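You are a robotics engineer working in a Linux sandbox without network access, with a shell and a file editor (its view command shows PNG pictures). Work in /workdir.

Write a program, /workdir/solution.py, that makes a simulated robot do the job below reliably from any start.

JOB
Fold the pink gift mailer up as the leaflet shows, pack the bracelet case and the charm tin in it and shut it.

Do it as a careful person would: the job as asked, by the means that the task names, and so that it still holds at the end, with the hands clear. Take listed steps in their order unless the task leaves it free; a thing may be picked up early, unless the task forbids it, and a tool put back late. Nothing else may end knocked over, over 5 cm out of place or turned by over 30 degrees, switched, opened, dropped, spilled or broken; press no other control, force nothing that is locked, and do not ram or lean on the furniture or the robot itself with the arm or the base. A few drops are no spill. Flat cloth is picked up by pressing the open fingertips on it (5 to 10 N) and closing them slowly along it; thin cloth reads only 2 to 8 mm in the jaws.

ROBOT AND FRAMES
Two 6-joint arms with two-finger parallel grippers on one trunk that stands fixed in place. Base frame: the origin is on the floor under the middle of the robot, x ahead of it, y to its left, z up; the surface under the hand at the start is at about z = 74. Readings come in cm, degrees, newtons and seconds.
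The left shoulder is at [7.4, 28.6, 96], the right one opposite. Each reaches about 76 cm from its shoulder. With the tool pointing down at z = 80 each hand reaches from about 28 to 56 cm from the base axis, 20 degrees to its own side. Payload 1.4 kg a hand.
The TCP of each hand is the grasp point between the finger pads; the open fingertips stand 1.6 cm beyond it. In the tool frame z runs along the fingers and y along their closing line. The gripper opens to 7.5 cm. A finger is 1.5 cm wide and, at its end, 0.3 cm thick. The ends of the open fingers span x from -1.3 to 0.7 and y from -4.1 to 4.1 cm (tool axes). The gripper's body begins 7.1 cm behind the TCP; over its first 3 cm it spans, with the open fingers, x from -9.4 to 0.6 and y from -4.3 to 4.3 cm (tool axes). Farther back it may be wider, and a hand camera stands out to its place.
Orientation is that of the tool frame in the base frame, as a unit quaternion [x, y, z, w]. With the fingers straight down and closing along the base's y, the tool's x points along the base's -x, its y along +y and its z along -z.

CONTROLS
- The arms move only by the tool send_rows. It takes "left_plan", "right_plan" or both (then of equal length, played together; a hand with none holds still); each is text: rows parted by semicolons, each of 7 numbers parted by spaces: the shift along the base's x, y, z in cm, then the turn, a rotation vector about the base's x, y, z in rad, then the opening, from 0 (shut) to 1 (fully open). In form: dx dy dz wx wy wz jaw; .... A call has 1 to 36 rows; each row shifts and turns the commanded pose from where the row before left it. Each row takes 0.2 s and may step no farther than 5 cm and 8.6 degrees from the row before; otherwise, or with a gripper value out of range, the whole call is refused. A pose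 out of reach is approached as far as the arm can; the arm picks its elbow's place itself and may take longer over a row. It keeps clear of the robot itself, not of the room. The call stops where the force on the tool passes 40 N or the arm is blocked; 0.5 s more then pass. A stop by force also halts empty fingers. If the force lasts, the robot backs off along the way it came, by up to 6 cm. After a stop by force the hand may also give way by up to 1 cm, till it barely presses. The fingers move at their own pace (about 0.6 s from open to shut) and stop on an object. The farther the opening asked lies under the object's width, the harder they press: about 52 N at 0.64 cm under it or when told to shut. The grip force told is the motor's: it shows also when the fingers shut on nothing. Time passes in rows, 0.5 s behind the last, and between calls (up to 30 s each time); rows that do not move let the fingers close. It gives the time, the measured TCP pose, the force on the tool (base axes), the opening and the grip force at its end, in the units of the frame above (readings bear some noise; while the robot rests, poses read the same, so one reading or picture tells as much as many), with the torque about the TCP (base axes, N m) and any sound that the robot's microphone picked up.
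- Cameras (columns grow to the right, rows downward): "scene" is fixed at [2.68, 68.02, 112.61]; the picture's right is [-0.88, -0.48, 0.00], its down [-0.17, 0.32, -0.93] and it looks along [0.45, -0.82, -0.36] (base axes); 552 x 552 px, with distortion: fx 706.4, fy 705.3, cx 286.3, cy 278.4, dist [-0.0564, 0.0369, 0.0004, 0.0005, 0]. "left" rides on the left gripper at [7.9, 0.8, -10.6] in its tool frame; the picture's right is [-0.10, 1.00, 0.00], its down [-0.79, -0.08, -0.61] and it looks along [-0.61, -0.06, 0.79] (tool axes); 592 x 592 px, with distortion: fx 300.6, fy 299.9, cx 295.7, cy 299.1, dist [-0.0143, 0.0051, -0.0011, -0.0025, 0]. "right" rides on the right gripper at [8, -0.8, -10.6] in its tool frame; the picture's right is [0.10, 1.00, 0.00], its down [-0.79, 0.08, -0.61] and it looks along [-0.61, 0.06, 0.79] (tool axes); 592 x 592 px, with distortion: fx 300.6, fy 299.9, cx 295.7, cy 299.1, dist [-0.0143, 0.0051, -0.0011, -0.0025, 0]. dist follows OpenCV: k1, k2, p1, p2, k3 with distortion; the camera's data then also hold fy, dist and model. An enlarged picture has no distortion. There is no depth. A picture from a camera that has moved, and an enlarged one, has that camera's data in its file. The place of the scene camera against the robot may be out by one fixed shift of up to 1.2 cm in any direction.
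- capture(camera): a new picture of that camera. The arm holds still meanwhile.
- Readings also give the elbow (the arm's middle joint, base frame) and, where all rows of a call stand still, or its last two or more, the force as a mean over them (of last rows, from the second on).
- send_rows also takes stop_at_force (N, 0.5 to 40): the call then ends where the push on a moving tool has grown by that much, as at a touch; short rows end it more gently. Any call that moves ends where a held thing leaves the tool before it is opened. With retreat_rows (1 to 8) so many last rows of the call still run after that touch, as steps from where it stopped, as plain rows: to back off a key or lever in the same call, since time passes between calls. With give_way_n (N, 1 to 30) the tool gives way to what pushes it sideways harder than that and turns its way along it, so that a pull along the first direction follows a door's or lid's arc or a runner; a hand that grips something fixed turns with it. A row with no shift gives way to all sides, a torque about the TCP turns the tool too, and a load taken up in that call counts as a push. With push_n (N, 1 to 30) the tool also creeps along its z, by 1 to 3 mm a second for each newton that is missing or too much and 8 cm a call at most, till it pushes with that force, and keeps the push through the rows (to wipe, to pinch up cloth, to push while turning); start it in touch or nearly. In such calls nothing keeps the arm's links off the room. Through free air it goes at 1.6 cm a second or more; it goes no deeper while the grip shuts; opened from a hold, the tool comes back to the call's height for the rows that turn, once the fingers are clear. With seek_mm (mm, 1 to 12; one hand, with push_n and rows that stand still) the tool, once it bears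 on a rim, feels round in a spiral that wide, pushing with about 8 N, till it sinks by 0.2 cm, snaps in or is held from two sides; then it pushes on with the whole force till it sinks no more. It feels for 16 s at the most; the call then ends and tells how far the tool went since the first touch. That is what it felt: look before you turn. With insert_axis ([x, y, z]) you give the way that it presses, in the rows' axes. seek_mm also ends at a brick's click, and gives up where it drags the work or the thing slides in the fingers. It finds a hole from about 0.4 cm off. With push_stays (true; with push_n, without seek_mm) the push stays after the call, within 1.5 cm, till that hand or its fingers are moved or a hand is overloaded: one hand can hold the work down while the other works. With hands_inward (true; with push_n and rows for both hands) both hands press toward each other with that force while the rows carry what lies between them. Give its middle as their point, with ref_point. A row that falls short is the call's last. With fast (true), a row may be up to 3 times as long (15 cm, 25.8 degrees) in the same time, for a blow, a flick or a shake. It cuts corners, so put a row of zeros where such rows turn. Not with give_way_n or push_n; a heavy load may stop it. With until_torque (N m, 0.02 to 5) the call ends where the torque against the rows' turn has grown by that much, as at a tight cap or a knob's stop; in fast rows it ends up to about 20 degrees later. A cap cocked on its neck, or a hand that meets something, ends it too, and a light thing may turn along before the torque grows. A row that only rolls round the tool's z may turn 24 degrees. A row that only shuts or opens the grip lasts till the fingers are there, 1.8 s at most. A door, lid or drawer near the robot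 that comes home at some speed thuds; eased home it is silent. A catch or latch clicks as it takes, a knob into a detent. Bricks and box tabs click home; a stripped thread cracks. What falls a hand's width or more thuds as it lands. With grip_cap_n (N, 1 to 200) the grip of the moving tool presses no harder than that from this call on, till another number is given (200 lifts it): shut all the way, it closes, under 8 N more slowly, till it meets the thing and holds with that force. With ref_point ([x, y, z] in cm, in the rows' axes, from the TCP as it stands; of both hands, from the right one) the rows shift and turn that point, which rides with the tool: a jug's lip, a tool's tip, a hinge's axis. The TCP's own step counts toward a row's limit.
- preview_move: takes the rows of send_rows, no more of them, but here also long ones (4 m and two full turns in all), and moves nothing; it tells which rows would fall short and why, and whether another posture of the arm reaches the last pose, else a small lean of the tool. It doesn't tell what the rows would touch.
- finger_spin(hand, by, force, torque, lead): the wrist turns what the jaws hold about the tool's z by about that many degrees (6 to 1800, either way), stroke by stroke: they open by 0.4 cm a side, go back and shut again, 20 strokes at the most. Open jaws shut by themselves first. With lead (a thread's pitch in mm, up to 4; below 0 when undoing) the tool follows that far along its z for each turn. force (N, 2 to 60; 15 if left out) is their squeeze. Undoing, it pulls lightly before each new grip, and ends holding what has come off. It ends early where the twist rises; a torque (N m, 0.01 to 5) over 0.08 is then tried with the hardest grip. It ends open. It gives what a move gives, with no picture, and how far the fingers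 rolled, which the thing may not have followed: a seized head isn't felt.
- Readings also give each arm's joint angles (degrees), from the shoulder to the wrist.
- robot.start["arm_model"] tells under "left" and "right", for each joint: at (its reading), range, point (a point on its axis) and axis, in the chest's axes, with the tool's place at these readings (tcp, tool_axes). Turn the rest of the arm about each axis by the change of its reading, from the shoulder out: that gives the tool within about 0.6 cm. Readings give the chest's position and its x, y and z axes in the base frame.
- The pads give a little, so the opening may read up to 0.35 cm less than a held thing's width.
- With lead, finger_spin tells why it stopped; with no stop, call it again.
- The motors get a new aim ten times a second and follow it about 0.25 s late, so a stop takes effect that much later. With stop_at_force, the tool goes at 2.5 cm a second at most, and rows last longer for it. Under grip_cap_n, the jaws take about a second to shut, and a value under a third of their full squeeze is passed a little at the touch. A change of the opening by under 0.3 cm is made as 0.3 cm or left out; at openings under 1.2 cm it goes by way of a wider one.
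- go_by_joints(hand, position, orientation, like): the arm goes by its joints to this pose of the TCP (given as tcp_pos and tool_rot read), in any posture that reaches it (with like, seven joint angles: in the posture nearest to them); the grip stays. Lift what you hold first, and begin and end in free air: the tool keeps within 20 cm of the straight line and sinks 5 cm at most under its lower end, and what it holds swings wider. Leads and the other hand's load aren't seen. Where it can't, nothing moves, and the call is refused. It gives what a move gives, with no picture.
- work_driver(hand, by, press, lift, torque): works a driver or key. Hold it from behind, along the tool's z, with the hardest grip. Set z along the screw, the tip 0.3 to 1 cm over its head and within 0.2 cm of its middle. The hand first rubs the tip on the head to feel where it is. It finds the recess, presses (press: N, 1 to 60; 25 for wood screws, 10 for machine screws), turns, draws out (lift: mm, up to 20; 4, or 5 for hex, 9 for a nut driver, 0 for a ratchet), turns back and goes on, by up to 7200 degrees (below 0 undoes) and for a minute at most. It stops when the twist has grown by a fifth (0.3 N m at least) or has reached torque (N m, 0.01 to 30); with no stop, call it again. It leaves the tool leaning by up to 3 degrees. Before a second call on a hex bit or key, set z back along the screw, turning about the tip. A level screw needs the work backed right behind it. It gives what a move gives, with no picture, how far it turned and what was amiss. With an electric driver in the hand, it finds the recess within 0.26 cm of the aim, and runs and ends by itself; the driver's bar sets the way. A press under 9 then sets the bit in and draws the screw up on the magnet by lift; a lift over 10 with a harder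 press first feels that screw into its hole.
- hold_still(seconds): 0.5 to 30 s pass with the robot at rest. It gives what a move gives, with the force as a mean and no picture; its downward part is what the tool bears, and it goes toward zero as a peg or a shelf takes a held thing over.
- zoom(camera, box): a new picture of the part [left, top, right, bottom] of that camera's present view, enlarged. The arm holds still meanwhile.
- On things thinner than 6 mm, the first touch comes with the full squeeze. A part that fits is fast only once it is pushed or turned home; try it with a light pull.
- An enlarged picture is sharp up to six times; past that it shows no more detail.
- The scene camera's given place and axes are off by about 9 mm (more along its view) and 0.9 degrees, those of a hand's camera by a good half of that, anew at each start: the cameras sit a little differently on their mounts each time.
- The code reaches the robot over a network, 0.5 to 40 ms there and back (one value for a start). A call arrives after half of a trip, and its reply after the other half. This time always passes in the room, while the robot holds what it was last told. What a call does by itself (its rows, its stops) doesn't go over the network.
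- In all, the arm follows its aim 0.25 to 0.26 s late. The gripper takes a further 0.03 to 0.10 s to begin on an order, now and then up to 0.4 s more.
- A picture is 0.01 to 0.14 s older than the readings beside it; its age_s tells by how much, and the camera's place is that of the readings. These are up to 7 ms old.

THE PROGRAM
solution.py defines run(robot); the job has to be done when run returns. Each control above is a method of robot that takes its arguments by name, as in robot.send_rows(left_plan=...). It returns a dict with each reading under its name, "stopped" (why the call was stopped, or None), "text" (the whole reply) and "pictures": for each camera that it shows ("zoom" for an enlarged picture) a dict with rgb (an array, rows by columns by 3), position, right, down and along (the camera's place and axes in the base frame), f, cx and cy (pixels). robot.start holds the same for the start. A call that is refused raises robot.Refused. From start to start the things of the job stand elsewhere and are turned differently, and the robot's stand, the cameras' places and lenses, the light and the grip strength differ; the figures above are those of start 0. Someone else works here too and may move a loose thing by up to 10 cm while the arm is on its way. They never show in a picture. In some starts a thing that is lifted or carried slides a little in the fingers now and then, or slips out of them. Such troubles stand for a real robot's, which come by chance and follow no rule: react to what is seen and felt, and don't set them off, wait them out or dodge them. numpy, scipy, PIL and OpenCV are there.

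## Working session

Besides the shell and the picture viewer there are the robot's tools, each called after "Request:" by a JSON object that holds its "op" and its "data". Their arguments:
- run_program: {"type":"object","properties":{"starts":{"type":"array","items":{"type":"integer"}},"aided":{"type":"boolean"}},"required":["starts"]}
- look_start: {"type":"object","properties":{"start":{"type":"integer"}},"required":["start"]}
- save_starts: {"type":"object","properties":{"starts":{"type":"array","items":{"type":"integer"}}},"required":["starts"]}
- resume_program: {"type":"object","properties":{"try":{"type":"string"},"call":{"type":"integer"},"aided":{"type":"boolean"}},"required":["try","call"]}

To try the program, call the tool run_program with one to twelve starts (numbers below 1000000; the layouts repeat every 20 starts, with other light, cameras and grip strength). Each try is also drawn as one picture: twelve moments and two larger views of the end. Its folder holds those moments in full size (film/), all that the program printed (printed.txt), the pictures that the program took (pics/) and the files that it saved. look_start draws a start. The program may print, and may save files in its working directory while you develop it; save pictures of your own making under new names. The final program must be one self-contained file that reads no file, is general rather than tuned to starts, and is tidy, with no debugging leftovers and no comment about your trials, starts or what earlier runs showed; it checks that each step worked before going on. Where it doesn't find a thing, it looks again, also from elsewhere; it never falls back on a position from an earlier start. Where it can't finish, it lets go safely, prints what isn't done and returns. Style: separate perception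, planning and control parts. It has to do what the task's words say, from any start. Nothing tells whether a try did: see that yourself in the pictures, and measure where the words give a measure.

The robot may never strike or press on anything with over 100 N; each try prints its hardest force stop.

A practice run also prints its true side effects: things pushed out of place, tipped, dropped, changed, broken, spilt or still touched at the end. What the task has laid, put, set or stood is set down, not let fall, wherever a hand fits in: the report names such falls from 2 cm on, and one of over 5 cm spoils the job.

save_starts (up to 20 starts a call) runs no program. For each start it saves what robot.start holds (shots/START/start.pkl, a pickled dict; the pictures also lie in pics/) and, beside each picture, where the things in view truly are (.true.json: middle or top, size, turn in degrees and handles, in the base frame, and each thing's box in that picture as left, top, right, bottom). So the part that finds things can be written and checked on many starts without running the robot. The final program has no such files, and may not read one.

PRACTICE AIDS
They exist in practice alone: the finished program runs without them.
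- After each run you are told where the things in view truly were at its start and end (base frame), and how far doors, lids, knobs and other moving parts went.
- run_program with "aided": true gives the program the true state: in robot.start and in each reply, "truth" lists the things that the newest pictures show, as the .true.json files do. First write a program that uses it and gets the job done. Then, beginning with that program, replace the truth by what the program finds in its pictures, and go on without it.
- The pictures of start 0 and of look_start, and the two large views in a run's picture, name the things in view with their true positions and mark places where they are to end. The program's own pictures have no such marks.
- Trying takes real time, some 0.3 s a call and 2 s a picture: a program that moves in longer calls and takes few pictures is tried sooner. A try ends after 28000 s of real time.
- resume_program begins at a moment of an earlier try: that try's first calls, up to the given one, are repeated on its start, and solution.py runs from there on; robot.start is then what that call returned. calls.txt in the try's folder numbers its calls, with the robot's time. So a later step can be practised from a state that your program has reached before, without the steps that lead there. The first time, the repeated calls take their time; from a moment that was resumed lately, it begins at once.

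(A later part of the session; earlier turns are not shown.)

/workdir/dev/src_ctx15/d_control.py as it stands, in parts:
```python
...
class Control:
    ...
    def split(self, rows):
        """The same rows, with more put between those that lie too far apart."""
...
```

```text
truly, at the end (base frame, cm): pink gift mailer middle [40.5, 6.1, 74.1], turned -179.0 degrees; pink gift mailer inside top [40.5, 5.9, 74.3], turned -179.0 degrees; pink gift mailer wall top middle [40.3, 13.4, 79.8], turned to 92.5 degrees (shut 90.0, open 0.0); pink gift mailer front wall middle [40.3, 13.8, 77.0], turned to 89.6 degrees (shut 90.0, open 0.0); pink gift mailer inner wall middle [40.3, 13.1, 77.0], turned to 87.9 degrees (shut 90.0, open 0.0); pink gift mailer lid flap middle [40.3, 12.7, 77.2], turned to 85.6 degrees (shut 90.0, open 0.0); pink gift mailer left front ear middle [46.1, 13.5, 77.0], turned to 89.6 degrees (shut 90.0, open 0.0); pink gift mailer right side middle [31.8, 5.9, 77.0], turned to 89.5 degrees (shut 90.0, open 0.0); pink gift mailer right lid wing middle [32.4, 5.5, 77.6], turned to 94.1 degrees (shut 90.0, open 0.0); pink gift mailer lid middle [40.5, 5.4, 79.7], turned to 93.0 degrees (shut 90.0, open 0.0); folding leaflet middle [65.1, 29.0, 87.3], turned 90.0 degrees; pink gift mailer right back ear middle [34.9, -1.4, 77.0], turned to 89.5 degrees (shut 90.0, open 0.0); pink gift mailer left lid wing middle [48.5, 5.8, 77.6], turned to 93.9 degrees (shut 90.0, open 0.0); pink gift mailer left side middle [49.1, 6.3, 77.0], turned to 89.5 degrees (shut 90.0, open 0.0); pink gift mailer back wall middle [40.6, -1.7, 77.0], turned to 87.8 degrees (shut 90.0, open 0.0); pink gift mailer left back ear middle [46.3, -1.1, 77.0], turned to 89.5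 degrees (shut 90.0, open 0.0)
truly, parts that move: pink gift mailer right front ear turns from 90 (shut) to 0 (open) degrees: -0 at the start, -3 to 157.3 on the way, 89.6 at the end; pink gift mailer right side turns from 90 (shut) to 0 (open) degrees: -0 at the start, -0 to 136 on the way, 89.5 at the end; pink gift mailer front wall turns from 90 (shut) to 0 (open) degrees: -0 at the start, -0.2 to 90.5 on the way, 89.6 at the end; pink gift mailer wall top turns from 90 (shut) to 0 (open) degrees: -0 at the start, -0 to 92.6 on the way, 92.5 at the end; pink gift mailer lid turns from 90 (shut) to 0 (open) degrees: 0 at the start, -0.6 to 93 on the way, 93 at the end; pink gift mailer inner wall turns from 90 (shut) to 0 (open) degrees: -0 at the start, -1 to 122.4 on the way, 87.9 at the end; pink gift mailer back wall turns from 90 (shut) to 0 (open) degrees: -0 at the start, -1.5 to 90.5 on the way, 87.8 at the end; pink gift mailer right lid wing turns from 90 (shut) to 0 (open) degrees: 0 at the start, 0 to 158.8 on the way, 94.1 at the end
The mailer is folded, packed and shut.

start 206: the program ran to its end; ended at 1448 s after 825 calls; force stops 0; side effects: none; picture: runs/086_start206/film.png
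truly, at the start (base frame, cm): pink gift mailer middle [41.1, 7.3, 74.1], turned -169.0 degrees; bracelet case middle [29.4, -34.8, 74.9], turned -98.0 degrees; pink gift mailer inside top [41.1, 7.1, 74.3], turned -169.0 degrees; charm tin middle [39.3, 37.0, 74.8], turned 120.0 degrees; pink gift mailer right lid wing middle [34.8, -15.1, 74.1], turned to 0.0 degrees (shut 90.0, open 0.0); pink gift mailer right back ear middle [31.7, -5.0, 74.1], turned to 0.0 degrees (shut 90.0, open 0.0); pink gift mailer lid middle [44.9, -12.9, 74.1], turned to 0.0 degrees (shut 90.0, open 0.0); pink gift mailer back wall middle [43.0, -3.0, 74.1], turned to -0.0 degrees (shut 90.0, open 0.0); pink gift mailer right side middle [29.7, 5.1, 74.1], turned to -0.0 degrees (shut 90.0, open 0.0); pink gift mailer lid flap middle [46.7, -22.2, 74.1], turned to 0.0 degrees (shut 90.0, open 0.0); pink gift mailer left lid wing middle [55.2, -11.2, 74.1], turned to 0.0 degrees (shut 90.0, open 0.0); pink gift mailer left back ear middle [54.3, -0.6, 74.1], turned to 0.0 degrees (shut 90.0, open 0.0); pink gift mailer right front ear middle [27.8, 15.2, 74.1], turned to -0.0 degrees (shut 90.0, open 0.0); pink gift mailer left side middle [52.4, 9.5, 74.1], turned to -0.0 degrees (shut 90.0, open 0.0); pink gift mailer front wall middle [39.1, 17.6, 74.1], turned to -0.0 degrees (shut 90.0, open 0.0); pink gift mailer inner wall middle [37.9, 23.8, 74.1], turned to -0.0 degrees (shut 90.0, open 0.0)
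truly, at the end (base frame, cm): pink gift mailer middle [39.5, 7.0, 74.1], turned 178.0 degrees; pink gift mailer inside top [39.5, 6.9, 74.3], turned 178.0 degrees; pink gift mailer wall top middle [39.8, 14.4, 79.8], turned to 93.0 degrees (shut 90.0, open 0.0); pink gift mailer front wall middle [39.8, 14.7, 77.0], turned to 89.6 degrees (shut 90.0, open 0.0); pink gift mailer inner wall middle [39.8, 14.0, 77.0], turned to 87.3 degrees (shut 90.0, open 0.0); pink gift mailer lid flap middle [39.8, 13.6, 77.3], turned to 85.9 degrees (shut 90.0, open 0.0); pink gift mailer left front ear middle [45.5, 14.2, 77.0], turned to 89.6 degrees (shut 90.0, open 0.0); pink gift mailer right side middle [30.9, 7.4, 77.0], turned to 89.6 degrees (shut 90.0, open 0.0); pink gift mailer right lid wing middle [31.5, 6.9, 77.6], turned to 95.2 degrees (shut 90.0, open 0.0); pink gift mailer lid middle [39.5, 6.3, 79.8], turned to 92.9 degrees (shut 90.0, open 0.0); folding leaflet middle [65.1, 34.0, 87.3], turned 90.0 degrees; pink gift mailer left lid wing middle [47.5, 6.3, 77.6], turned to 94.7 degrees (shut 90.0, open 0.0); pink gift mailer left side middle [48.2, 6.7, 77.0], turned to 89.6 degrees (shut 90.0, open 0.0); pink gift mailer right back ear middle [33.5, -0.1, 77.0], turned to 89.5 degrees (shut 90.0, open 0.0); pink gift mailer back wall middle [39.2, -0.7, 77.0], turned to 87.8 degrees (shut 90.0, open 0.0); pink gift mailer left back ear middle [45.0, -0.5, 77.0], turned to 89.5 degrees (shut 90.0, open 0.0)
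truly, parts that move: pink gift mailer right lid wing turns from 90 (shut) to 0 (open) degrees: 0 at the start, 0 to 161.8 on the way, 95.2 at the end; pink gift mailer right back ear turns from 90 (shut) to 0 (open) degrees: 0 at the start, -7.4 to 163.8 on the way, 89.5 at the end; pink gift mailer lid turns from 90 (shut) to 0 (open) degrees: 0 at the start, -0.7 to 92.9 on the way, 92.9 at the end; pink gift mailer back wall turns from 90 (shut) to 0 (open) degrees: -0 at the start, -1.4 to 90.4 on the way, 87.8 at the end; pink gift mailer right side turns from 90 (shut) to 0 (open) degrees: -0 at the start, -0 to 138.4 on the way, 89.6 at the end; pink gift mailer lid flap turns from 90 (shut) to 0 (open) degrees: 0 at the start, 0 to 118.1 on the way, 85.9 at the end; pink gift mailer left lid wing turns from 90 (shut) to 0 (open) degrees: 0 at the start, 0 to 160.2 on the way, 94.7 at the end; pink gift mailer left back ear turns from 90 (shut) to 0 (open) degrees: 0 at the start, -4.5 to 169.4 on the way, 89.5 at the end
The mailer is folded, packed and shut.

start 207: the program ran to its end; ended at 1576 s after 912 calls; force stops 1, the hardest at 40 N; side effects: none; picture: runs/086_start207/film.png
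truly, at the start (base frame, cm): pink gift mailer middle [35.2, -0.4, 74.1], turned 179.0 degrees; bracelet case middle [34.2, -41.2, 74.9], turned -102.0 degrees; pink gift mailer inside top [35.2, -0.6, 74.3], turned 179.0 degrees; charm tin middle [48.4, 16.8, 74.8], turned 94.0 degrees; pink gift mailer lid middle [34.8, -20.9, 74.1], turned to 0.0 degrees (shut 90.0, open 0.0); pink gift mailer right lid wing middle [24.4, -21.1, 74.1], turned to 0.0 degrees (shut 90.0, open 0.0); pink gift mailer lid flap middle [34.6, -30.5, 74.1], turned to 0.0 degrees (shut 90.0, open 0.0); pink gift mailer back wall middle [35.0, -10.9, 74.1], turned to -0.0 degrees (shut 90.0, open 0.0); pink gift mailer left lid wing middle [45.2, -21.5, 74.1], turned to 0.0 degrees (shut 90.0, open 0.0); pink gift mailer right back ear middle [23.5, -10.4, 74.1], turned to 0.0 degrees (shut 90.0, open 0.0); pink gift mailer left back ear middle [46.5, -10.9, 74.1], turned to 0.0 degrees (shut 90.0, open 0.0); pink gift mailer right side middle [23.7, -0.2, 74.1], turned to -0.0 degrees (shut 90.0, open 0.0); pink gift mailer left side middle [46.7, -0.7, 74.1], turned to -0.0 degrees (shut 90.0, open 0.0); mailer leaflet middle [67.3, -10.3, 87.3], turned -90.0 degrees; pink gift mailer front wall middle [35.4, 10.1, 74.1], turned to -0.0 degrees (shut 90.0, open 0.0); pink gift mailer inner wall middle [35.6, 16.4, 74.1], turned to -0.0 degrees (shut 90.0, open 0.0)
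truly, at the end (base frame, cm): pink gift mailer middle [40.9, 7.8, 74.1], turned -178.0 degrees; pink gift mailer inside top [40.9, 7.6, 74.3], turned -178.0 degrees; charm tin middle [36.4, 7.6, 75.1], turned 58.0 degrees; pink gift mailer wall top middle [40.6, 15.1, 79.8], turned to 92.2 degrees (shut 90.0, open 0.0); pink gift mailer front wall middle [40.6, 15.5, 77.0], turned to 89.5 degrees (shut 90.0, open 0.0); pink gift mailer inner wall middle [40.6, 14.8, 77.0], turned to 88.1 degrees (shut 90.0, open 0.0); pink gift mailer lid flap middle [40.6, 14.3, 77.2], turned to 85.7 degrees (shut 90.0, open 0.0); pink gift mailer left front ear middle [46.3, 15.3, 77.0], turned to 89.6 degrees (shut 90.0, open 0.0); pink gift mailer right side middle [32.2, 7.5, 77.0], turned to 89.5 degrees (shut 90.0, open 0.0); pink gift mailer right lid wing middle [32.8, 7.1, 77.6], turned to 94.4 degrees (shut 90.0, open 0.0); pink gift mailer lid middle [40.9, 7.1, 79.7], turned to 93.1 degrees (shut 90.0, open 0.0); folding leaflet middle [65.1, 34.0, 87.3], turned 90.0 degrees; pink gift mailer left lid wing middle [49.0, 7.6, 77.6], turned to 92.0 degrees (shut 90.0, open 0.0); pink gift mailer left side middle [49.5, 8.1, 77.0], turned to 89.5 degrees (shut 90.0, open 0.0); pink gift mailer right back ear middle [35.4, 0.2, 77.0], turned to 89.5 degrees (shut 90.0, open 0.0); pink gift mailer back wall middle [41.1, 0.0, 77.0], turned to 87.8 degrees (shut 90.0, open 0.0)
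truly, parts that move: pink gift mailer lid turns from 90 (shut) to 0 (open) degrees: 0 at the start, -0.8 to 93.1 on the way, 93.1 at the end; pink gift mailer right lid wing turns from 90 (shut) to 0 (open) degrees: 0 at the start, 0 to 159.8 on the way, 94.4 at the end; pink gift mailer lid flap turns from 90 (shut) to 0 (open) degrees: 0 at the start, 0 to 117.2 on the way, 85.7 at the end; pink gift mailer back wall turns from 90 (shut) to 0 (open) degrees: -0 at the start, -1.6 to 90.4 on the way, 87.8 at the end; pink gift mailer left lid wing turns from 90 (shut) to 0 (open) degrees: 0 at the start, 0 to 161.5 on the way, 92 at the end; pink gift mailer right back ear turns from 90 (shut) to 0 (open) degrees: 0 at the start, -3.2 to 166.3 on the way, 89.5 at the end; pink gift mailer left back ear turns from 90 (shut) to 0 (open) degrees: 0 at the start, -2.1 to 169 on the way, 89.4 at the end; pink gift mailer right side turns from 90 (shut) to 0 (open) degrees: -0 at the start, -0 to 136.1 on the way, 89.5 at the end
Backing off: a move was cut short: stopped in row 7 (left hand): the force on the tool passed its limit at 40 N (the readings are from after the stop); the commanded pose is now the measured one.
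The mailer is folded, packed and shut.

start 208: the program ran to its end; ended at 1328 s after 728 calls; force stops 0; side effects: none; picture: runs/086_start208/film.png
truly, at the start (base frame, cm): pink gift mailer middle [40.2, -0.7, 74.1], turned 165.0 degrees; bracelet case middle [47.4, -38.5, 74.9], turned -92.0 degrees; pink gift mailer inside top [40.2, -0.9, 74.3], turned 165.0 degrees; charm tin middle [50.2, 30.3, 74.8], turned 99.0 degrees; pink gift mailer right front ear middle [31.7, 12.1, 74.1], turned to -0.0 degrees (shut 90.0, open 0.0); pink gift mailer back wall middle [37.5, -10.9, 74.1], turned to -0.0 degrees (shut 90.0, open 0.0); pink gift mailer right back ear middle [26.5, -7.7, 74.1], turned to 0.0 degrees (shut 90.0, open 0.0); pink gift mailer right side middle [29.1, 2.2, 74.1], turned to -0.0 degrees (shut 90.0, open 0.0); pink gift mailer right lid wing middle [24.9, -18.3, 74.1], turned to 0.0 degrees (shut 90.0, open 0.0); pink gift mailer lid middle [35.0, -20.6, 74.1], turned to 0.0 degrees (shut 90.0, open 0.0); pink gift mailer front wall middle [42.9, 9.4, 74.1], turned to -0.0 degrees (shut 90.0, open 0.0); pink gift mailer wall top middle [43.7, 12.5, 74.1], turned to -0.0 degrees (shut 90.0, open 0.0); pink gift mailer inner wall middle [44.5, 15.6, 74.1], turned to -0.0 degrees (shut 90.0, open 0.0); pink gift mailer lid flap middle [32.6, -29.8, 74.1], turned to 0.0 degrees (shut 90.0, open 0.0); pink gift mailer left back ear middle [48.7, -13.6, 74.1], turned to 0.0 degrees (shut 90.0, open 0.0); pink gift mailer left lid wing middle [44.9, -23.5, 74.1], turned to 0.0 degrees (shut 90.0, open 0.0)
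truly, at the end (base frame, cm): pink gift mailer middle [41.9, 6.6, 74.1], turned 179.0 degrees; pink gift mailer inside top [41.9, 6.4, 74.3], turned 179.0 degrees; charm tin middle [37.8, 6.7, 75.1], turned 98.0 degrees; pink gift mailer right front ear middle [36.3, 14.0, 77.0], turned to 89.6 degrees (shut 90.0, open 0.0); pink gift mailer wall top middle [42.0, 13.9, 79.8], turned to 92.9 degrees (shut 90.0, open 0.0); pink gift mailer front wall middle [42.0, 14.3, 77.0], turned to 89.6 degrees (shut 90.0, open 0.0); pink gift mailer inner wall middle [42.0, 13.6, 77.0], turned to 87.4 degrees (shut 90.0, open 0.0); pink gift mailer lid flap middle [42.0, 13.2, 77.3], turned to 85.8 degrees (shut 90.0, open 0.0); pink gift mailer left front ear middle [47.7, 13.8, 77.0], turned to 89.6 degrees (shut 90.0, open 0.0); pink gift mailer right side middle [33.2, 6.7, 77.0], turned to 89.5 degrees (shut 90.0, open 0.0); pink gift mailer right lid wing middle [33.9, 6.3, 77.6], turned to 94.8 degrees (shut 90.0, open 0.0); pink gift mailer lid middle [41.9, 5.9, 79.7], turned to 92.9 degrees (shut 90.0, open 0.0); pink gift mailer left lid wing middle [49.8, 6.1, 77.6], turned to 96.4 degrees (shut 90.0, open 0.0); pink gift mailer right back ear middle [36.0, -0.7, 77.0], turned to 89.5 degrees (shut 90.0, open 0.0); pink gift mailer left side middle [50.6, 6.4, 77.0], turned to 89.5 degrees (shut 90.0, open 0.0); pink gift mailer back wall middle [41.7, -1.2, 77.0], turned to 87.8 degrees (shut 90.0, open 0.0)
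truly, parts that move: pink gift mailer right front ear turns from 90 (shut) to 0 (open) degrees: -0 at the start, -14.5 to 166.7 on the way, 89.6 at the end; pink gift mailer back wall turns from 90 (shut) to 0 (open) degrees: -0 at the start, -1.5 to 90.5 on the way, 87.8 at the end; pink gift mailer right back ear turns from 90 (shut) to 0 (open) degrees: 0 at the start, -14.4 to 163.4 on the way, 89.5 at the end; pink gift mailer right side turns from 90 (shut) to 0 (open) degrees: -0 at the start, -0 to 141.7 on the way, 89.5 at the end; pink gift mailer right lid wing turns from 90 (shut) to 0 (open) degrees: 0 at the start, 0 to 159.3 on the way, 94.8 at the end; pink gift mailer lid turns from 90 (shut) to 0 (open) degrees: 0 at the start, -0.6 to 92.9 on the way, 92.9 at the end; pink gift mailer front wall turns from 90 (shut) to 0 (open) degrees: -0 at the start, -0.2 to 90.5 on the way, 89.6 at the end; pink gift mailer wall top turns from 90 (shut) to 0 (open) degrees: -0 at the start, -0 to 92.9 on the way, 92.9 at the end
The mailer is folded, packed and shut.

start 209: the program ran to its end; ended at 1547 s after 887 calls; force stops 0; side effects: none; picture: runs/086_start209/film.png
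truly, at the start (base frame, cm): pink gift mailer middle [38.3, -3.0, 74.1], turned -162.0 degrees; bracelet case middle [35.7, -51.6, 74.9], turned -10.0 degrees; pink gift mailer inside top [38.4, -3.1, 74.3], turned -162.0 degrees; charm tin middle [46.4, 22.8, 74.8], turned -176.0 degrees; pink gift mailer inner wall middle [33.2, 13.1, 74.1], turned to -0.0 degrees (shut 90.0, open 0.0); pink gift mailer right lid wing middle [34.8, -26.0, 74.1], turned to 0.0 degrees (shut 90.0, open 0.0); pink gift mailer lid flap middle [47.4, -31.6, 74.1], turned to 0.0 degrees (shut 90.0, open 0.0); pink gift mailer wall top middle [34.2, 10.1, 74.1], turned to -0.0 degrees (shut 90.0, open 0.0); pink gift mailer front wall middle [35.1, 7.1, 74.1], turned to -0.0 degrees (shut 90.0, open 0.0); pink gift mailer left front ear middle [46.2, 10.3, 74.1], turned to -0.0 degrees (shut 90.0, open 0.0); pink gift mailer lid middle [44.5, -22.5, 74.1], turned to 0.0 degrees (shut 90.0, open 0.0)
truly, at the end (base frame, cm): pink gift mailer middle [40.1, 5.9, 74.1], turned -179.0 degrees; pink gift mailer inside top [40.1, 5.7, 74.3], turned -179.0 degrees; pink gift mailer wall top middle [40.0, 13.3, 79.8], turned to 92.2 degrees (shut 90.0, open 0.0); pink gift mailer front wall middle [40.0, 13.6, 77.0], turned to 89.6 degrees (shut 90.0, open 0.0); pink gift mailer inner wall middle [40.0, 12.9, 77.0], turned to 88.3 degrees (shut 90.0, open 0.0); pink gift mailer lid flap middle [40.0, 12.5, 77.3], turned to 85.8 degrees (shut 90.0, open 0.0); pink gift mailer left front ear middle [45.7, 13.3, 77.0], turned to 89.6 degrees (shut 90.0, open 0.0); pink gift mailer right side middle [31.4, 5.8, 77.0], turned to 89.4 degrees (shut 90.0, open 0.0); pink gift mailer right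 lid wing middle [32.0, 5.4, 77.6], turned to 92.4 degrees (shut 90.0, open 0.0); pink gift mailer lid middle [40.1, 5.2, 79.8], turned to 92.9 degrees (shut 90.0, open 0.0); pink gift mailer left lid wing middle [48.1, 5.6, 77.6], turned to 94.1 degrees (shut 90.0, open 0.0); pink gift mailer left side middle [48.7, 6.0, 77.0], turned to 89.4 degrees (shut 90.0, open 0.0); pink gift mailer right back ear middle [34.4, -1.5, 77.0], turned to 89.5 degrees (shut 90.0, open 0.0); folding leaflet middle [65.1, 24.0, 87.3], turned 90.0 degrees; pink gift mailer back wall middle [40.2, -1.9, 77.0], turned to 87.8 degrees (shut 90.0, open 0.0); pink gift mailer left back ear middle [45.9, -1.4, 77.0], turned to 89.5 degrees (shut 90.0, open 0.0)
truly, parts that move: pink gift mailer inner wall turns from 90 (shut) to 0 (open) degrees: -0 at the start, -0.8 to 120.9 on the way, 88.3 at the end; pink gift mailer right lid wing turns from 90 (shut) to 0 (open) degrees: 0 at the start, 0 to 155.8 on the way, 92.4 at the end; pink gift mailer lid flap turns from 90 (shut) to 0 (open) degrees: 0 at the start, 0 to 112.9 on the way, 85.8 at the end; pink gift mailer wall top turns from 90 (shut) to 0 (open) degrees: -0 at the start, -0 to 92.2 on the way, 92.2 at the end; pink gift mailer front wall turns from 90 (shut) to 0 (open) degrees: -0 at the start, -0.2 to 90.5 on the way, 89.6 at the end; pink gift mailer left front ear turns from 90 (shut) to 0 (open) degrees: -0 at the start, -9.6 to 152.7 on the way, 89.6 at the end; pink gift mailer lid turns from 90 (shut) to 0 (open) degrees: 0 at the start, -0.6 to 92.9 on the way, 92.9 at the end; pink gift mailer right back ear turns from 90 (shut) to 0 (open) degrees: 0 at the start, -5 to 165.3 on the way, 89.5 at the end
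Could not lay out the blank: the left hand finds nothing to press on.
The mailer is folded, packed and shut.
```

View /workdir/runs/086_start201/film.png

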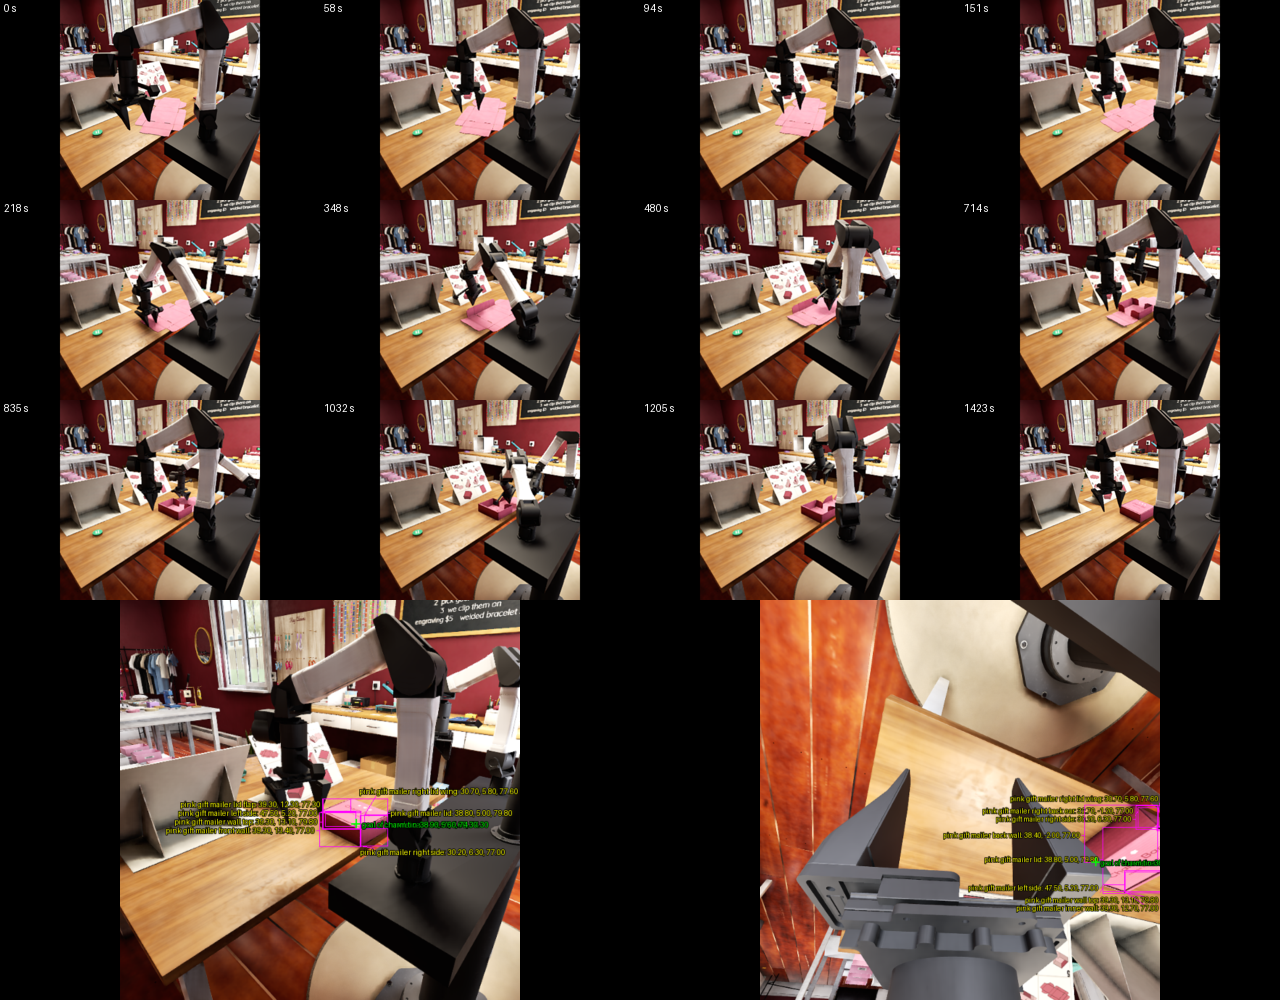

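```bash
cd /workdir && ls runs/086_start201 runs/086_start201/film; cat runs/086_start201/printed.txt; wc -l runs/086_start201/calls.txt; head -5 runs/086_start201/calls.txt | cut -c1-300; grep -rl "order" runs/*/*.txt 2>/dev/null | head
```

```text
runs/086_start201:
calls.txt
film
film.png
pics
printed.txt
solution.py

runs/086_start201/film:
00_0s.png
01_58s.png
02_94s.png
03_151s.png
04_218s.png
05_348s.png
06_480s.png
07_714s.png
08_835s.png
09_1032s.png
10_1205s.png
11_1423s.png
The mailer is folded, packed and shut.
799 runs/086_start201/calls.txt
1 0.8 s go_by_joints
2 1.5 s go_by_joints
3 4.6 s send_rows
4 8.2 s send_rows
5 8.2 s zoom
```

```bash
cd /workdir && grep -rhoi "order[ _][a-z ]*" --include=*.json --include=*.txt . 2>/dev/null | sort | uniq -c | sort -rn | head; python - <<'E'
import glob,json,collections
c=collections.Counter()
for f in glob.glob('shots/*/pics/*.true.json')+glob.glob('shots/*/*.true.json'):
    d=json.load(open(f))
    items=d if isinstance(d,list) else d.get('things',d)
    for t in items:
        c[t['name'] if isinstance(t,dict) else t]+=1
print(c)
E
ls shots | head -30; ls shots/1 shots/1/*|head -30; ls runs/086_start201/pics | wc -l; ls runs/086_start201/pics | head -20; cat dev/sol_drive.py
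```

```text
Counter({'pink gift mailer': 60, 'bracelet case': 60, 'pink gift mailer inside': 60, 'charm tin': 60, 'pink gift mailer wall top': 60, 'pink gift mailer front wall': 57, 'pink gift mailer inner wall': 57, 'pink gift mailer right front ear': 57, 'pink gift mailer right lid wing': 57, 'pink gift mailer right side': 54, 'pink gift mailer back wall': 54, 'pink gift mailer right back ear': 54, 'pink gift mailer lid flap': 48, 'pink gift mailer lid': 45, 'pink gift mailer left back ear': 42, 'pink gift mailer left front ear': 39, 'pink gift mailer left side': 36, 'pink gift mailer left lid wing': 24, 'mailer leaflet': 6})
0
1
10
11
12
13
14
15
16
17
18
19
2
3
4
5
6
7
8
9
shots/1/start.pkl

shots/1:
pics
start.pkl

shots/1/pics:
000_left.json
000_left.png
000_left.true.json
000_right.json
000_right.png
000_right.true.json
000_scene.json
000_scene.png
000_scene.true.json
192
000_left.json
000_left.png
000_right.json
000_right.png
000_scene.json
000_scene.png
006_zoom.json
006_zoom.png
007_left.json
007_left.png
009_left.json
009_left.png
012_left.json
012_left.png
014_left.json
014_left.png
018_zoom.json
018_zoom.png
019_right.json
019_right.png
import sys,re; sys.path.insert(0,'/workdir/dev')
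from harness import *
def run(robot):
    drive(begin(robot,override=False),tries=5,troubles=4)
```

```bash
cd /workdir && python - <<'E'
import json
d=json.load(open('shots/1/pics/000_scene.true.json'))
items=d if isinstance(d,list) else d.get('things',d)
for t in items:
    if 'mailer' not in t['name'] or t['name'] in('pink gift mailer','pink gift mailer inside'): print(t)
if not isinstance(d,list): print({k:v for k,v in d.items() if k!='things'})
E
ls runs/086_start201/pics | grep png | tr '\n' ' '; cat dev/harness.py | head -150
```

```text
{'name': 'pink gift mailer', 'centre': [43.4, 15.3, 74.1], 'size': [17.3, 15.3, 0.3], 'yaw': -151.0, 'tilt': 0, 'foot_top_z': [74.0, 74.3], 'box': [226, 308, 311, 346]}
{'name': 'bracelet case', 'centre': [40.1, -24.5, 74.9], 'size': [8.4, 5.4, 1.8], 'yaw': -21.0, 'tilt': 0, 'foot_top_z': [74.0, 75.8], 'box': [366, 266, 394, 286]}
{'name': 'pink gift mailer inside', 'top': [43.5, 15.1, 74.3], 'size': [14.6, 11.6], 'yaw': -151.0}
{'name': 'charm tin', 'centre': [55.4, 52.8, 74.8], 'size': [5.0, 5.0, 1.7], 'yaw': -21.0, 'tilt': 0, 'foot_top_z': [74.0, 75.7], 'box': [100, 359, 123, 378]}
{'time_s': 0.0}
000_left.png 000_right.png 000_scene.png 006_zoom.png 007_left.png 009_left.png 012_left.png 014_left.png 018_zoom.png 019_right.png 022_right.png 024_right.png 027_right.png 031_right.png 033_right.png 036_right.png 038_right.png 042_left.png 045_left.png 047_left.png 050_left.png 052_left.png 055_left.png 059_right.png 079_right.png 120_left.png 122_left.png 126_right.png 128_right.png 131_right.png 133_right.png 135_right.png 139_left.png 141_left.png 144_left.png 146_left.png 148_left.png 150_left.png 174_left.png 176_left.png 201_left.png 204_left.png 239_left.png 241_left.png 244_right.png 261_right.png 295_left.png 297_left.png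 322_left.png 324_left.png 357_left.png 359_left.png 379_left.png 381_left.png 401_right.png 403_right.png 422_left.png 424_left.png 444_right.png 447_right.png 513_right.png 515_right.png 538_right.png 541_right.png 572_right.png 574_right.png 596_right.png 598_right.png 627_right.png 629_right.png 652_right.png 654_right.png 685_right.png 687_right.png 720_left.png 722_left.png 725_left.png 727_left.png 730_right.png 733_right.png 754_right.png 756_right.png 758_right.png 761_left.png 764_left.png 781_left.png 783_left.png 785_left.png 799_right.png 801_right.png 803_right.png 805_right.png 838_left.png 840_left.png 858_left.png 860_left.png import sys, glob, pickle, os, time, traceback
import numpy as np
np.set_printoptions(precision=2, suppress=True, linewidth=200)
for f in sorted(glob.glob('/workdir/src/*.py')): exec(compile(open(f).read(), f, 'exec'), globals())
TN={'left side':'far side','right side':'near side','left front ear':'far front ear','right front ear':'near front ear','left back ear':'far back ear','right back ear':'near back ear','front wall':'front','wall top':'roll','inner wall':'inner','back wall':'back','lid':'lid','lid flap':'flap','left lid wing':'far wing','right lid wing':'near wing'}
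SH={'far side':'fS','near side':'nS','far front ear':'fFE','near front ear':'nFE','far back ear':'fBE','near back ear':'nBE','front':'F','roll':'R','inner':'I','back':'B','lid':'L','flap':'Fl','far wing':'fW','near wing':'nW'}
LOG=None
def log(*a):
    global LOG
    if LOG is None: LOG=open('log.txt','w')
    print(*a,file=LOG,flush=True)
class Spy:
    """Wraps the robot: counts calls, keeps the truth, logs sounds."""
    def __init__(s,r): s.r=r; s.start=r.start; s.Refused=r.Refused; s.n=0; s.T={}; s.fresh=set(); s.note(r.start); s.t=0
    def note(s,o):
        s.fresh=set()
        for t in o.get('truth',[]):
            n=t['name'].replace('pink gift mailer ',''); n=TN.get(n,n); s.T[n]=t; s.fresh.add(n)
        s.t=o.get('t',getattr(s,'t',0))
    def __getattr__(s,k):
        f=getattr(s.r,k)
        def g(**kw):
            o=f(**kw); s.n+=1; s.note(o)
            if o.get('stopped'): log('  STOP',s.n,o['stopped'][:90],o['left_force'],o['right_force'])
            for l in o['text'].split('\n'):
                if any(w in l for w in ('sound','short','heard','click','reach','thud')): log('  TEXT',s.n,l[:260])
            return o
        return g
    def ang(s): return {h:s.T[h]['now'] for h in HINGES if h in s.T}
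    def box(s):
        m=s.T['pink gift mailer']; return np.array(m['centre']),(m['yaw']%360)-180
    def line(s,only=None):
        if 'pink gift mailer' not in s.T: return ''
        c,y=s.box(); b='box %.1f %.1f %.1f y%.0f t%.0f | '%(*c,y,s.T['pink gift mailer']['tilt']); k=np.r_[c,y/4,s.T['pink gift mailer']['tilt']/4]
        if np.abs(k-s.__dict__.get('lastbox',0)).max()<0.15: b='| '
        else: s.lastbox=k
        return b+' '.join('%s=%.0f%s'%(SH[h],a,'' if h in s.fresh else '?') for h,a in s.ang().items() if abs(a-s.__dict__.setdefault('seen',{}).get(h,0))>0.9 and not s.seen.update({h:a}))
REC=[]
def show(c,tag,*hands):
    out=''
    REC.append(dict(tag=tag,reading={k:v for k,v in c.reading.items() if k not in('pictures','truth','text')},aimed=dict(c.aimed))); pickle.dump((REC,c.arms),open('rec.pkl','wb'))
    for h in hands:
        B=invert(c.estimate.floor); st=c.station[h]; p=carry(B@c.pose(h),st.ref); a=carry(B,st.point); out+=' %s%s lag%s F%s'%(h[0],(p+(0,0,0.15)).round(1),(p-a).round(1),(B[:3,:3]@c.force(h)).round(0))+(' w%.2f g%.0f'%(c.opening(h),c.reading[h+'_grasp_force']) if c.opening(h)>0.1 else '')
    log('#%d %s'%(c.robot.n,tag),out,c.robot.line())
def checkpoint(obj,c,name):
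    """Saves the program's state at the present call, for resume_program."""
    r=c.robot; c.robot=None
    try: pickle.dump(dict(obj=obj,n=r.n,T=r.T),open(f'ck_{name}.pkl','wb'))
    finally: c.robot=r
    log('CHECKPOINT',name,'call',r.n)
def restore(robot,path):
    d=pickle.load(open(path,'rb')); r=Spy(robot); r.n=d['n']; r.T={**d['T'],**r.T}; o=d['obj']; c=getattr(o,'control',o); c.robot=r
    if not hasattr(c,'station'): c.station={h:Station(c.estimate.correction(h,c.aimed[h])@c.sent[h],c.jaw[h]*7.5) for h in HANDS}
    return o,r
def tool(at,heading,lean=0,toward=0,ref=TIP):
    R=turn(vec(-sin(toward),cos(toward),0),lean)@turn(EZ,heading)@FINGERS_DOWN
    return frame(R,np.asarray(at,float)-R@ref)
def M(c,at,heading,lean=0,toward=0,ref=TIP,jaw=None,push=(0,0,0)):
    """Station given in mailer axes, z from the table."""
    x,y,_,_,_,yaw=c.estimate.mean[c.estimate.POSE]
    return Station(frame(turn(EZ,yaw),(x,y,TABLE))@tool(at,heading,lean,toward,ref),jaw,turn(EZ,yaw)@np.array(push,float),ref)
def sync(c):
    cen,yaw=c.robot.box(); e=c.estimate; e.mean[54:56]=cen[:2]; e.mean[59]=yaw
def both(c,step=3.0,rest=0,**kw):
    opts={k:kw.pop(k) for k in list(kw) if k not in HANDS}
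    paths={h:c.rows(h,ps,step) for h,ps in kw.items()}
    return c.play({h:p+p[-1:]*rest for h,p in paths.items()},**opts)
def job_from(robot,path):
    o,r=restore(robot,path)
    if isinstance(o,Control):
        j=Job.__new__(Job); j.control=o; j.estimate=o.estimate; o=j
    return o,o.control,r
def sync(c):
    r=c.robot; cen,yaw=r.box(); e=c.estimate; e.mean[54:56]=cen[:2]
    if abs(wrap(e.mean[59]-yaw))>0.7: e.mean[59]=yaw
    for h,a in r.ang().items(): e.mean[e.index(h)]=a

TRACK=[]
_play=Control.play
def _spy_play(self,paths,*a,**kw):
    last={h:self.aimed[h] for h in paths}
    sl=self.__dict__.setdefault('dev_slack',{h:np.zeros(6) for h in HANDS})
    for h,p in paths.items():
        for st,q in p: sl[h]=np.clip(sl[h]+(q-last[h])/0.6,-1,1); last[h]=q
    _play(self,paths,**kw)
    who=traceback.extract_stack()[-3].name
    for h in paths: TRACK.append((h,who,self.aimed[h],sl[h].copy(),self.joints(h),self.arms[h].gravity(self.joints(h)),self.force(h)))
    pickle.dump(TRACK,open('track.pkl','wb'))
Control.play=_spy_play

def overlay(e,p,scale=1):
    im=cv2.resize(p.rgb[...,::-1],None,fx=scale,fy=scale,interpolation=cv2.INTER_CUBIC).copy(); o=Outline(p,e.camera(p),e.frames())
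    for q,op in zip(o.pixels,o.open): cv2.circle(im,tuple(np.round(((q+0.5)*scale-0.5)*16).astype(int).tolist()),14,(0,255,0) if op else (255,255,0),-1,cv2.LINE_AA,4)
    return im
def sheet(ims,cols,out='/tmp/a.png',size=None):
    ims=[cv2.resize(i,size,interpolation=cv2.INTER_AREA) if size else i for i in ims]
    while len(ims)%cols: ims.append(np.zeros_like(ims[0]))
    cv2.imwrite(out,np.vstack([np.hstack(ims[i:i+cols]) for i in range(0,len(ims),cols)]))
def sync(c):
    r=c.robot; cen,yaw=r.box(); e=c.estimate; e.mean[48:50]=cen[:2]
    if abs(wrap(e.mean[50]-yaw))>0.7: e.mean[50]=yaw
    for h,a in r.ang().items(): e.mean[e.index(h)]=a

# ---------------- generic dev hooks
CFG=dict(override=True,mock=False,n=0)
def where():
    fr=[f for f in traceback.extract_stack() if '/src/' in f.filename and 'control' not in f.filename and f.name!='<lambda>']
    return '%s:%d'%(fr[-1].name,fr[-1].lineno) if fr else ''
def _logged_play(self,paths,*a,**kw):
    try: _play(self,paths,*a,**kw)
    finally:
        if not CFG['mock']:
            out=''; B=invert(self.estimate.floor)
            for h in paths:
                st=self.station[h]; p=carry(B@self.pose(h),st.ref); a=carry(B,st.point)
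                if 'lift_edge' in where(): out+=' r%.1f/%.1f'%tuple(np.degrees(np.arcsin(q[2,1])) for q in (st.pose,self.pose(h)))
                if 'press_tabs' in where() and h=='right': out+=' e%.1f/%.1f'%tuple(np.degrees(np.arcsin(q[2,:3]@unit(vec(-1.02,-0.35,-1)))) for q in (st.pose,self.pose(h)))
                out+=' %s%s lag%s F%s'%(h[0],(p+(0,0,0.15)).round(1),(p-a).round(1),(B[:3,:3]@self.force(h)).round(0))+(' w%.2f g%.0f'%(self.opening(h),self.reading[h+'_grasp_force']) if 0.1<self.opening(h)<7.4 else '')
            log('  #%d %s'%(self.robot.n,where()),re.sub(r'\[ +','[',re.sub(r' +',' ',out)),self.robot.line())
Control.play=_logged_play
_track=Estimate.track; _fit_pose=Estimate.fit_pose; _note=Mover.note_things
def _dev_track(e,pictures,changed):
    r=CFG['job'].control.robot
    if CFG['mock']:
        for h in changed:
            a=e.angles[h]
            if a==90 and h in ('back','lid') or changed[h][0]>30 and a>60: continue
            e.expect(h,{'inner':9,'back':8,'lid':3}.get(h, a if a>60 and 'ear' not in h else 92 if 'ear' in h else 13 if changed[h][1]<50 else 80 if 'side' in h else 93 if 'wing' in h else 65),1)
        return True
    pre=(e.mean.copy(),e.cov.copy()); ok=_track(e,pictures,changed); CFG['n']+=1
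    for p in pictures: p.__dict__.pop('contrast',None)
    pickle.dump(dict(pre=pre,arms=e.arms,pictures=pictures,changed=changed,T=dict(r.T),fresh=set(r.fresh),where=where(),post=e.mean.copy()),open('look_%03d.pkl'%r.n,'wb'))
    s='LOOK #%d %s %s'%(r.n,pictures[0].hand,'ok' if ok else 'FAILED')
    if 'pink gift mailer' in r.T:
        cen,yaw=r.box(); s+=' pose%s err%s'%(e.mean[e.POSE].round(1),(e.mean[e.POSE]-np.r_[cen[:2],yaw]).round(1))
        for h,a in r.ang().items():
            d=e.angles[h]-a
            if h in changed or abs(d)>2.5: s+=' %s=%.0f(%+.1f%s)'%(SH[h],a,d,'' if h in r.fresh else '?')
            if CFG['override'] and abs(d)>4 and h in r.fresh: e.expect(h,a,1); s+='!!'
    else: s+=' pose%s '%e.mean[e.POSE].round(1)+' '.join('%s=%.0f'%(SH[h],e.angles[h]) for h in changed)
    log(s); return ok
Estimate.track=_dev_track
_shows=Estimate.shows
def _dev_shows(e,pictures,angles):
    if CFG['mock']: return True
    r=CFG['job'].control.robot; pre=(e.mean.copy(),e.cov.copy()); ok=_shows(e,pictures,angles)
    for p in pictures: p.__dict__.pop('contrast',None)
    pickle.dump(dict(pre=pre,arms=e.arms,pictures=pictures,changed={},angles=angles,T=dict(r.T),fresh=set(r.fresh),where=where(),post=e.mean.copy()),open('shut_%03d.pkl'%r.n,'wb'))
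    log('LOOK #%d SHOWS %s'%(r.n,ok),' '.join('%s=%.0f'%(SH[h],a) for h,a in r.ang().items() if h in angles)); return ok
Estimate.shows=_dev_shows
```

```bash
cd /workdir && python - <<'E'
import cv2,numpy as np
d='runs/086_start201/pics/'
n="059_right 079_right 513_right 515_right 538_right 541_right 685_right 687_right 720_left 730_right 733_right 754_right 756_right 758_right 783_left 785_left".split()
ims=[]
for k in n:
    im=cv2.resize(cv2.imread(d+k+'.png')[:460],(400,311),interpolation=cv2.INTER_AREA); cv2.putText(im,k,(5,20),0,0.6,(255,255,255),2); ims.append(im)
cv2.imwrite('/tmp/a.png',np.vstack([np.hstack(ims[i:i+4]) for i in range(0,16,4)]))
E
awk '{print}' runs/086_start201/calls.txt | sed -n '50,82p;675,715p' | tr '\n' ';'
```

```text
50 86.1 s send_rows;51 86.8 s send_rows;52 87.5 s send_rows;53 88.2 s send_rows;54 89.0 s send_rows;55 89.7 s send_rows;56 90.4 s send_rows;57 91.1 s send_rows;58 92.2 s send_rows;59 94.0 s send_rows;60 95.7 s send_rows;61 96.8 s send_rows;62 98.7 s send_rows;63 100.3 s send_rows;64 100.3 s capture;65 102.9 s send_rows;66 106.0 s send_rows;67 106.9 s send_rows;68 107.6 s send_rows;69 108.3 s send_rows;70 109.1 s send_rows;71 109.8 s send_rows;72 110.5 s send_rows;73 111.2 s send_rows;74 112.3 s send_rows;75 116.5 s send_rows;76 117.4 s send_rows;77 118.2 s send_rows;78 118.9 s send_rows;79 119.6 s send_rows;80 120.3 s send_rows;81 121.0 s send_rows;82 121.8 s send_rows;675 1221.0 s send_rows;676 1221.7 s send_rows;677 1222.8 s send_rows;678 1223.5 s send_rows;679 1224.2 s send_rows;680 1225.0 s send_rows;681 1226.7 s send_rows;682 1228.0 s send_rows;683 1232.3 s send_rows;684 1233.1 s send_rows;685 1233.8 s send_rows;686 1234.5 s send_rows;687 1235.8 s send_rows;688 1237.0 s send_rows;689 1237.7 s send_rows;690 1238.4 s send_rows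;691 1239.1 s send_rows;692 1240.6 s send_rows;693 1241.8 s send_rows;694 1243.5 s send_rows;695 1243.5 s capture;696 1247.1 s send_rows;697 1247.1 s capture;698 1249.3 s send_rows;699 1249.3 s capture;700 1253.9 s send_rows;701 1257.0 s send_rows;702 1257.0 s capture;703 1258.9 s send_rows;704 1259.8 s send_rows;705 1259.9 s capture;706 1260.6 s send_rows;707 1261.3 s send_rows;708 1262.4 s send_rows;709 1264.2 s send_rows;710 1265.7 s send_rows;711 1270.8 s send_rows;712 1271.5 s send_rows;713 1272.3 s send_rows;714 1273.0 s send_rows;715 1274.3 s send_rows;
```

View /tmp/a.png

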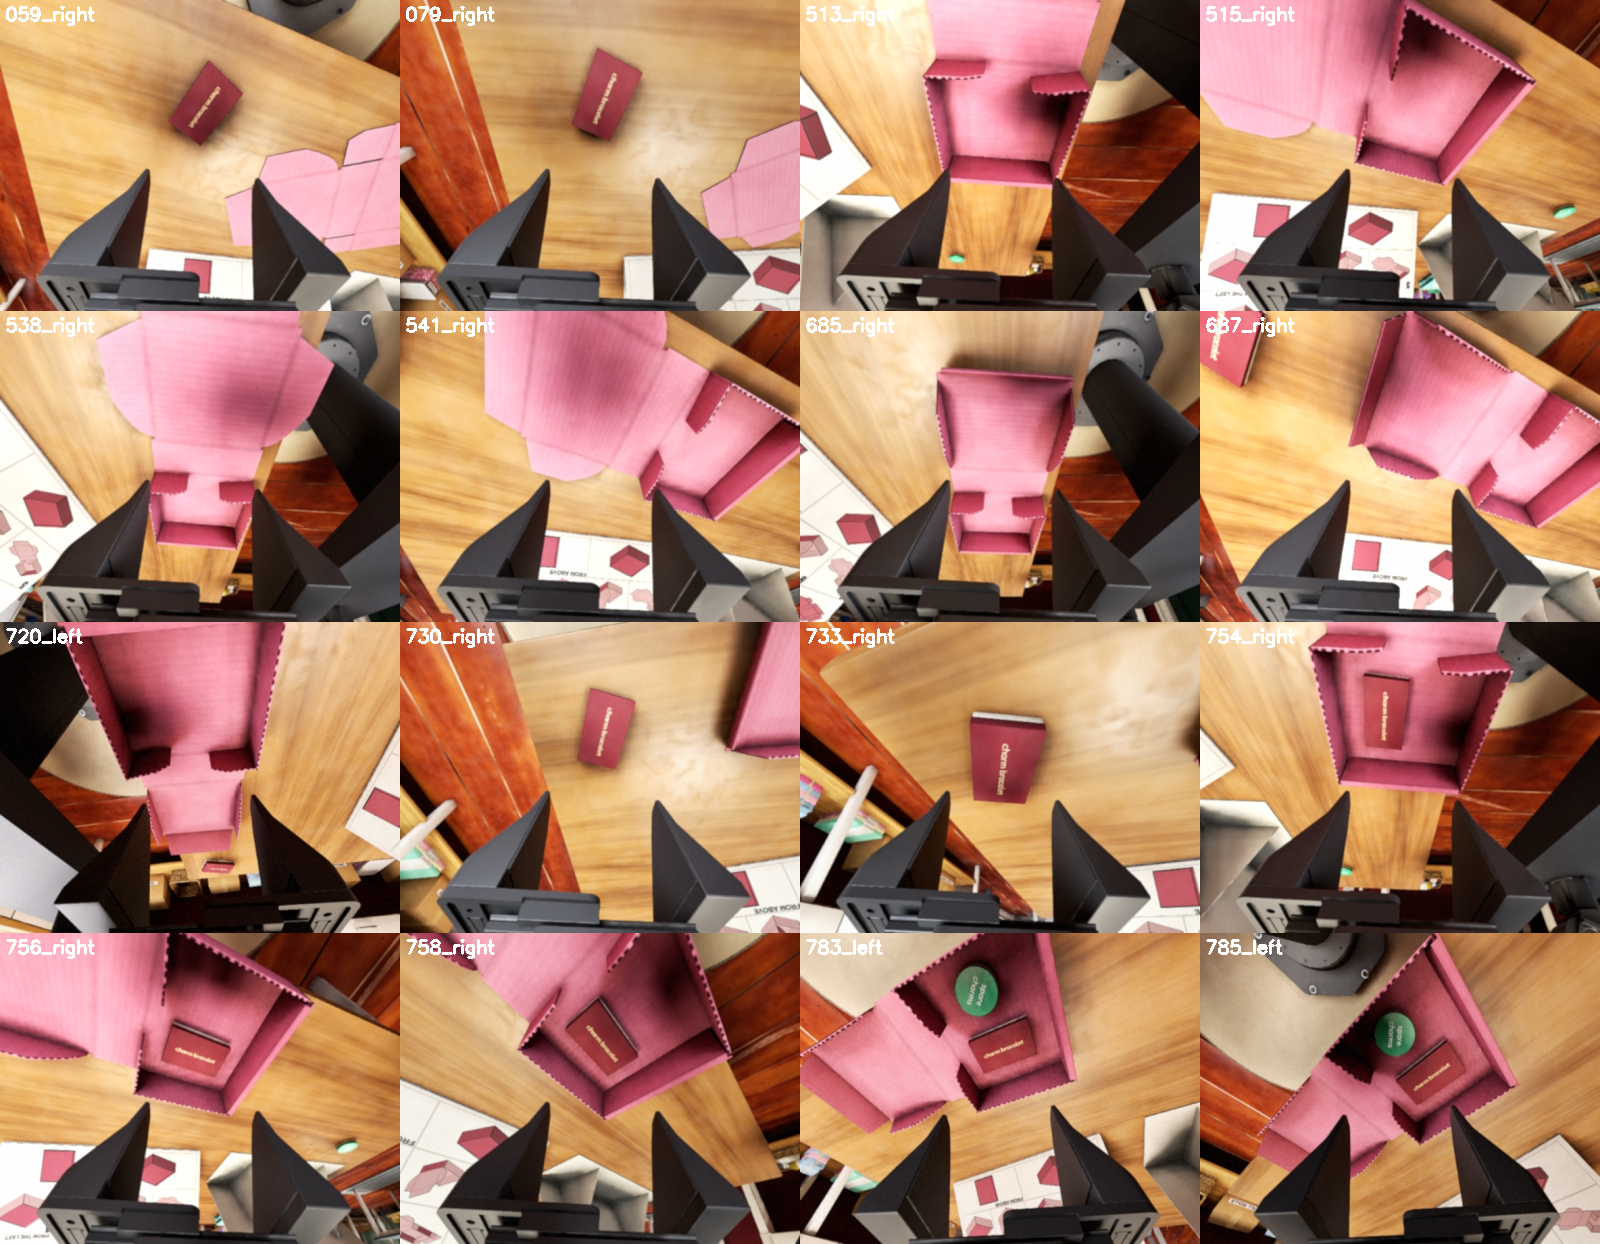

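```bash
cd /workdir && grep -n capture runs/086_start201/calls.txt | awk '{print $1}' | cut -d: -f1 | tr '\n' ' '; sed -n '668,694p' runs/086_start201/calls.txt | tr '\n' ';'; cat > solution.py <<'E'
def run(robot):
    print({k:v for k,v in robot.start.items() if any(w in k for w in ('force','grip','tcp_pos'))})
E
grep -h " g[0-9][0-9]" runs/08[0-5]*/log.txt runs/077*/log.txt | grep "take:" | sed -E 's/.*( w[0-9.]+ g[0-9]+).*/\1/' | sort | uniq -c | sort -k3 | tail -40
```

```text
6 8 10 12 16 18 20 22 25 27 29 31 34 36 38 40 42 44 47 64 99 101 104 106 108 110 112 115 117 119 121 123 125 145 147 169 171 203 205 208 224 256 258 281 283 314 316 334 336 355 357 375 377 396 398 462 464 486 488 518 520 541 543 571 573 595 597 627 629 662 664 666 668 671 674 695 697 699 702 705 721 723 725 739 741 743 745 777 779 796 798 668 1208.6 s capture;669 1213.5 s send_rows;670 1216.3 s send_rows;671 1216.3 s capture;672 1219.3 s send_rows;673 1220.2 s send_rows;674 1220.2 s capture;675 1221.0 s send_rows;676 1221.7 s send_rows;677 1222.8 s send_rows;678 1223.5 s send_rows;679 1224.2 s send_rows;680 1225.0 s send_rows;681 1226.7 s send_rows;682 1228.0 s send_rows;683 1232.3 s send_rows;684 1233.1 s send_rows;685 1233.8 s send_rows;686 1234.5 s send_rows;687 1235.8 s send_rows;688 1237.0 s send_rows;689 1237.7 s send_rows;690 1238.4 s send_rows;691 1239.1 s send_rows;692 1240.6 s send_rows;693 1241.8 s send_rows;694 1243.5 s send_rows;      1  w5.03 g48
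      1  w5.04 g48
      1  w4.98 g49
      1  w5.07 g49
      1  w4.79 g50
      1  w5.18 g50
      1  w4.85 g51
      1  w5.02 g51
      1  w5.18 g51
      2  w4.83 g51
      1  w4.84 g52
      1  w4.88 g52
      1  w5.16 g52
      1  w4.82 g53
      1  w4.78 g54
      1  w4.83 g54
      1  w4.84 g54
      1  w4.96 g54
      1  w5.17 g54
      1  w5.19 g54
      1  w4.80 g56
      1  w4.81 g56
      1  w5.11 g56
      1  w5.15 g56
      1  w5.08 g57
      1  w4.85 g58
      1  w4.79 g59
      1  w4.83 g59
      1  w4.84 g59
```

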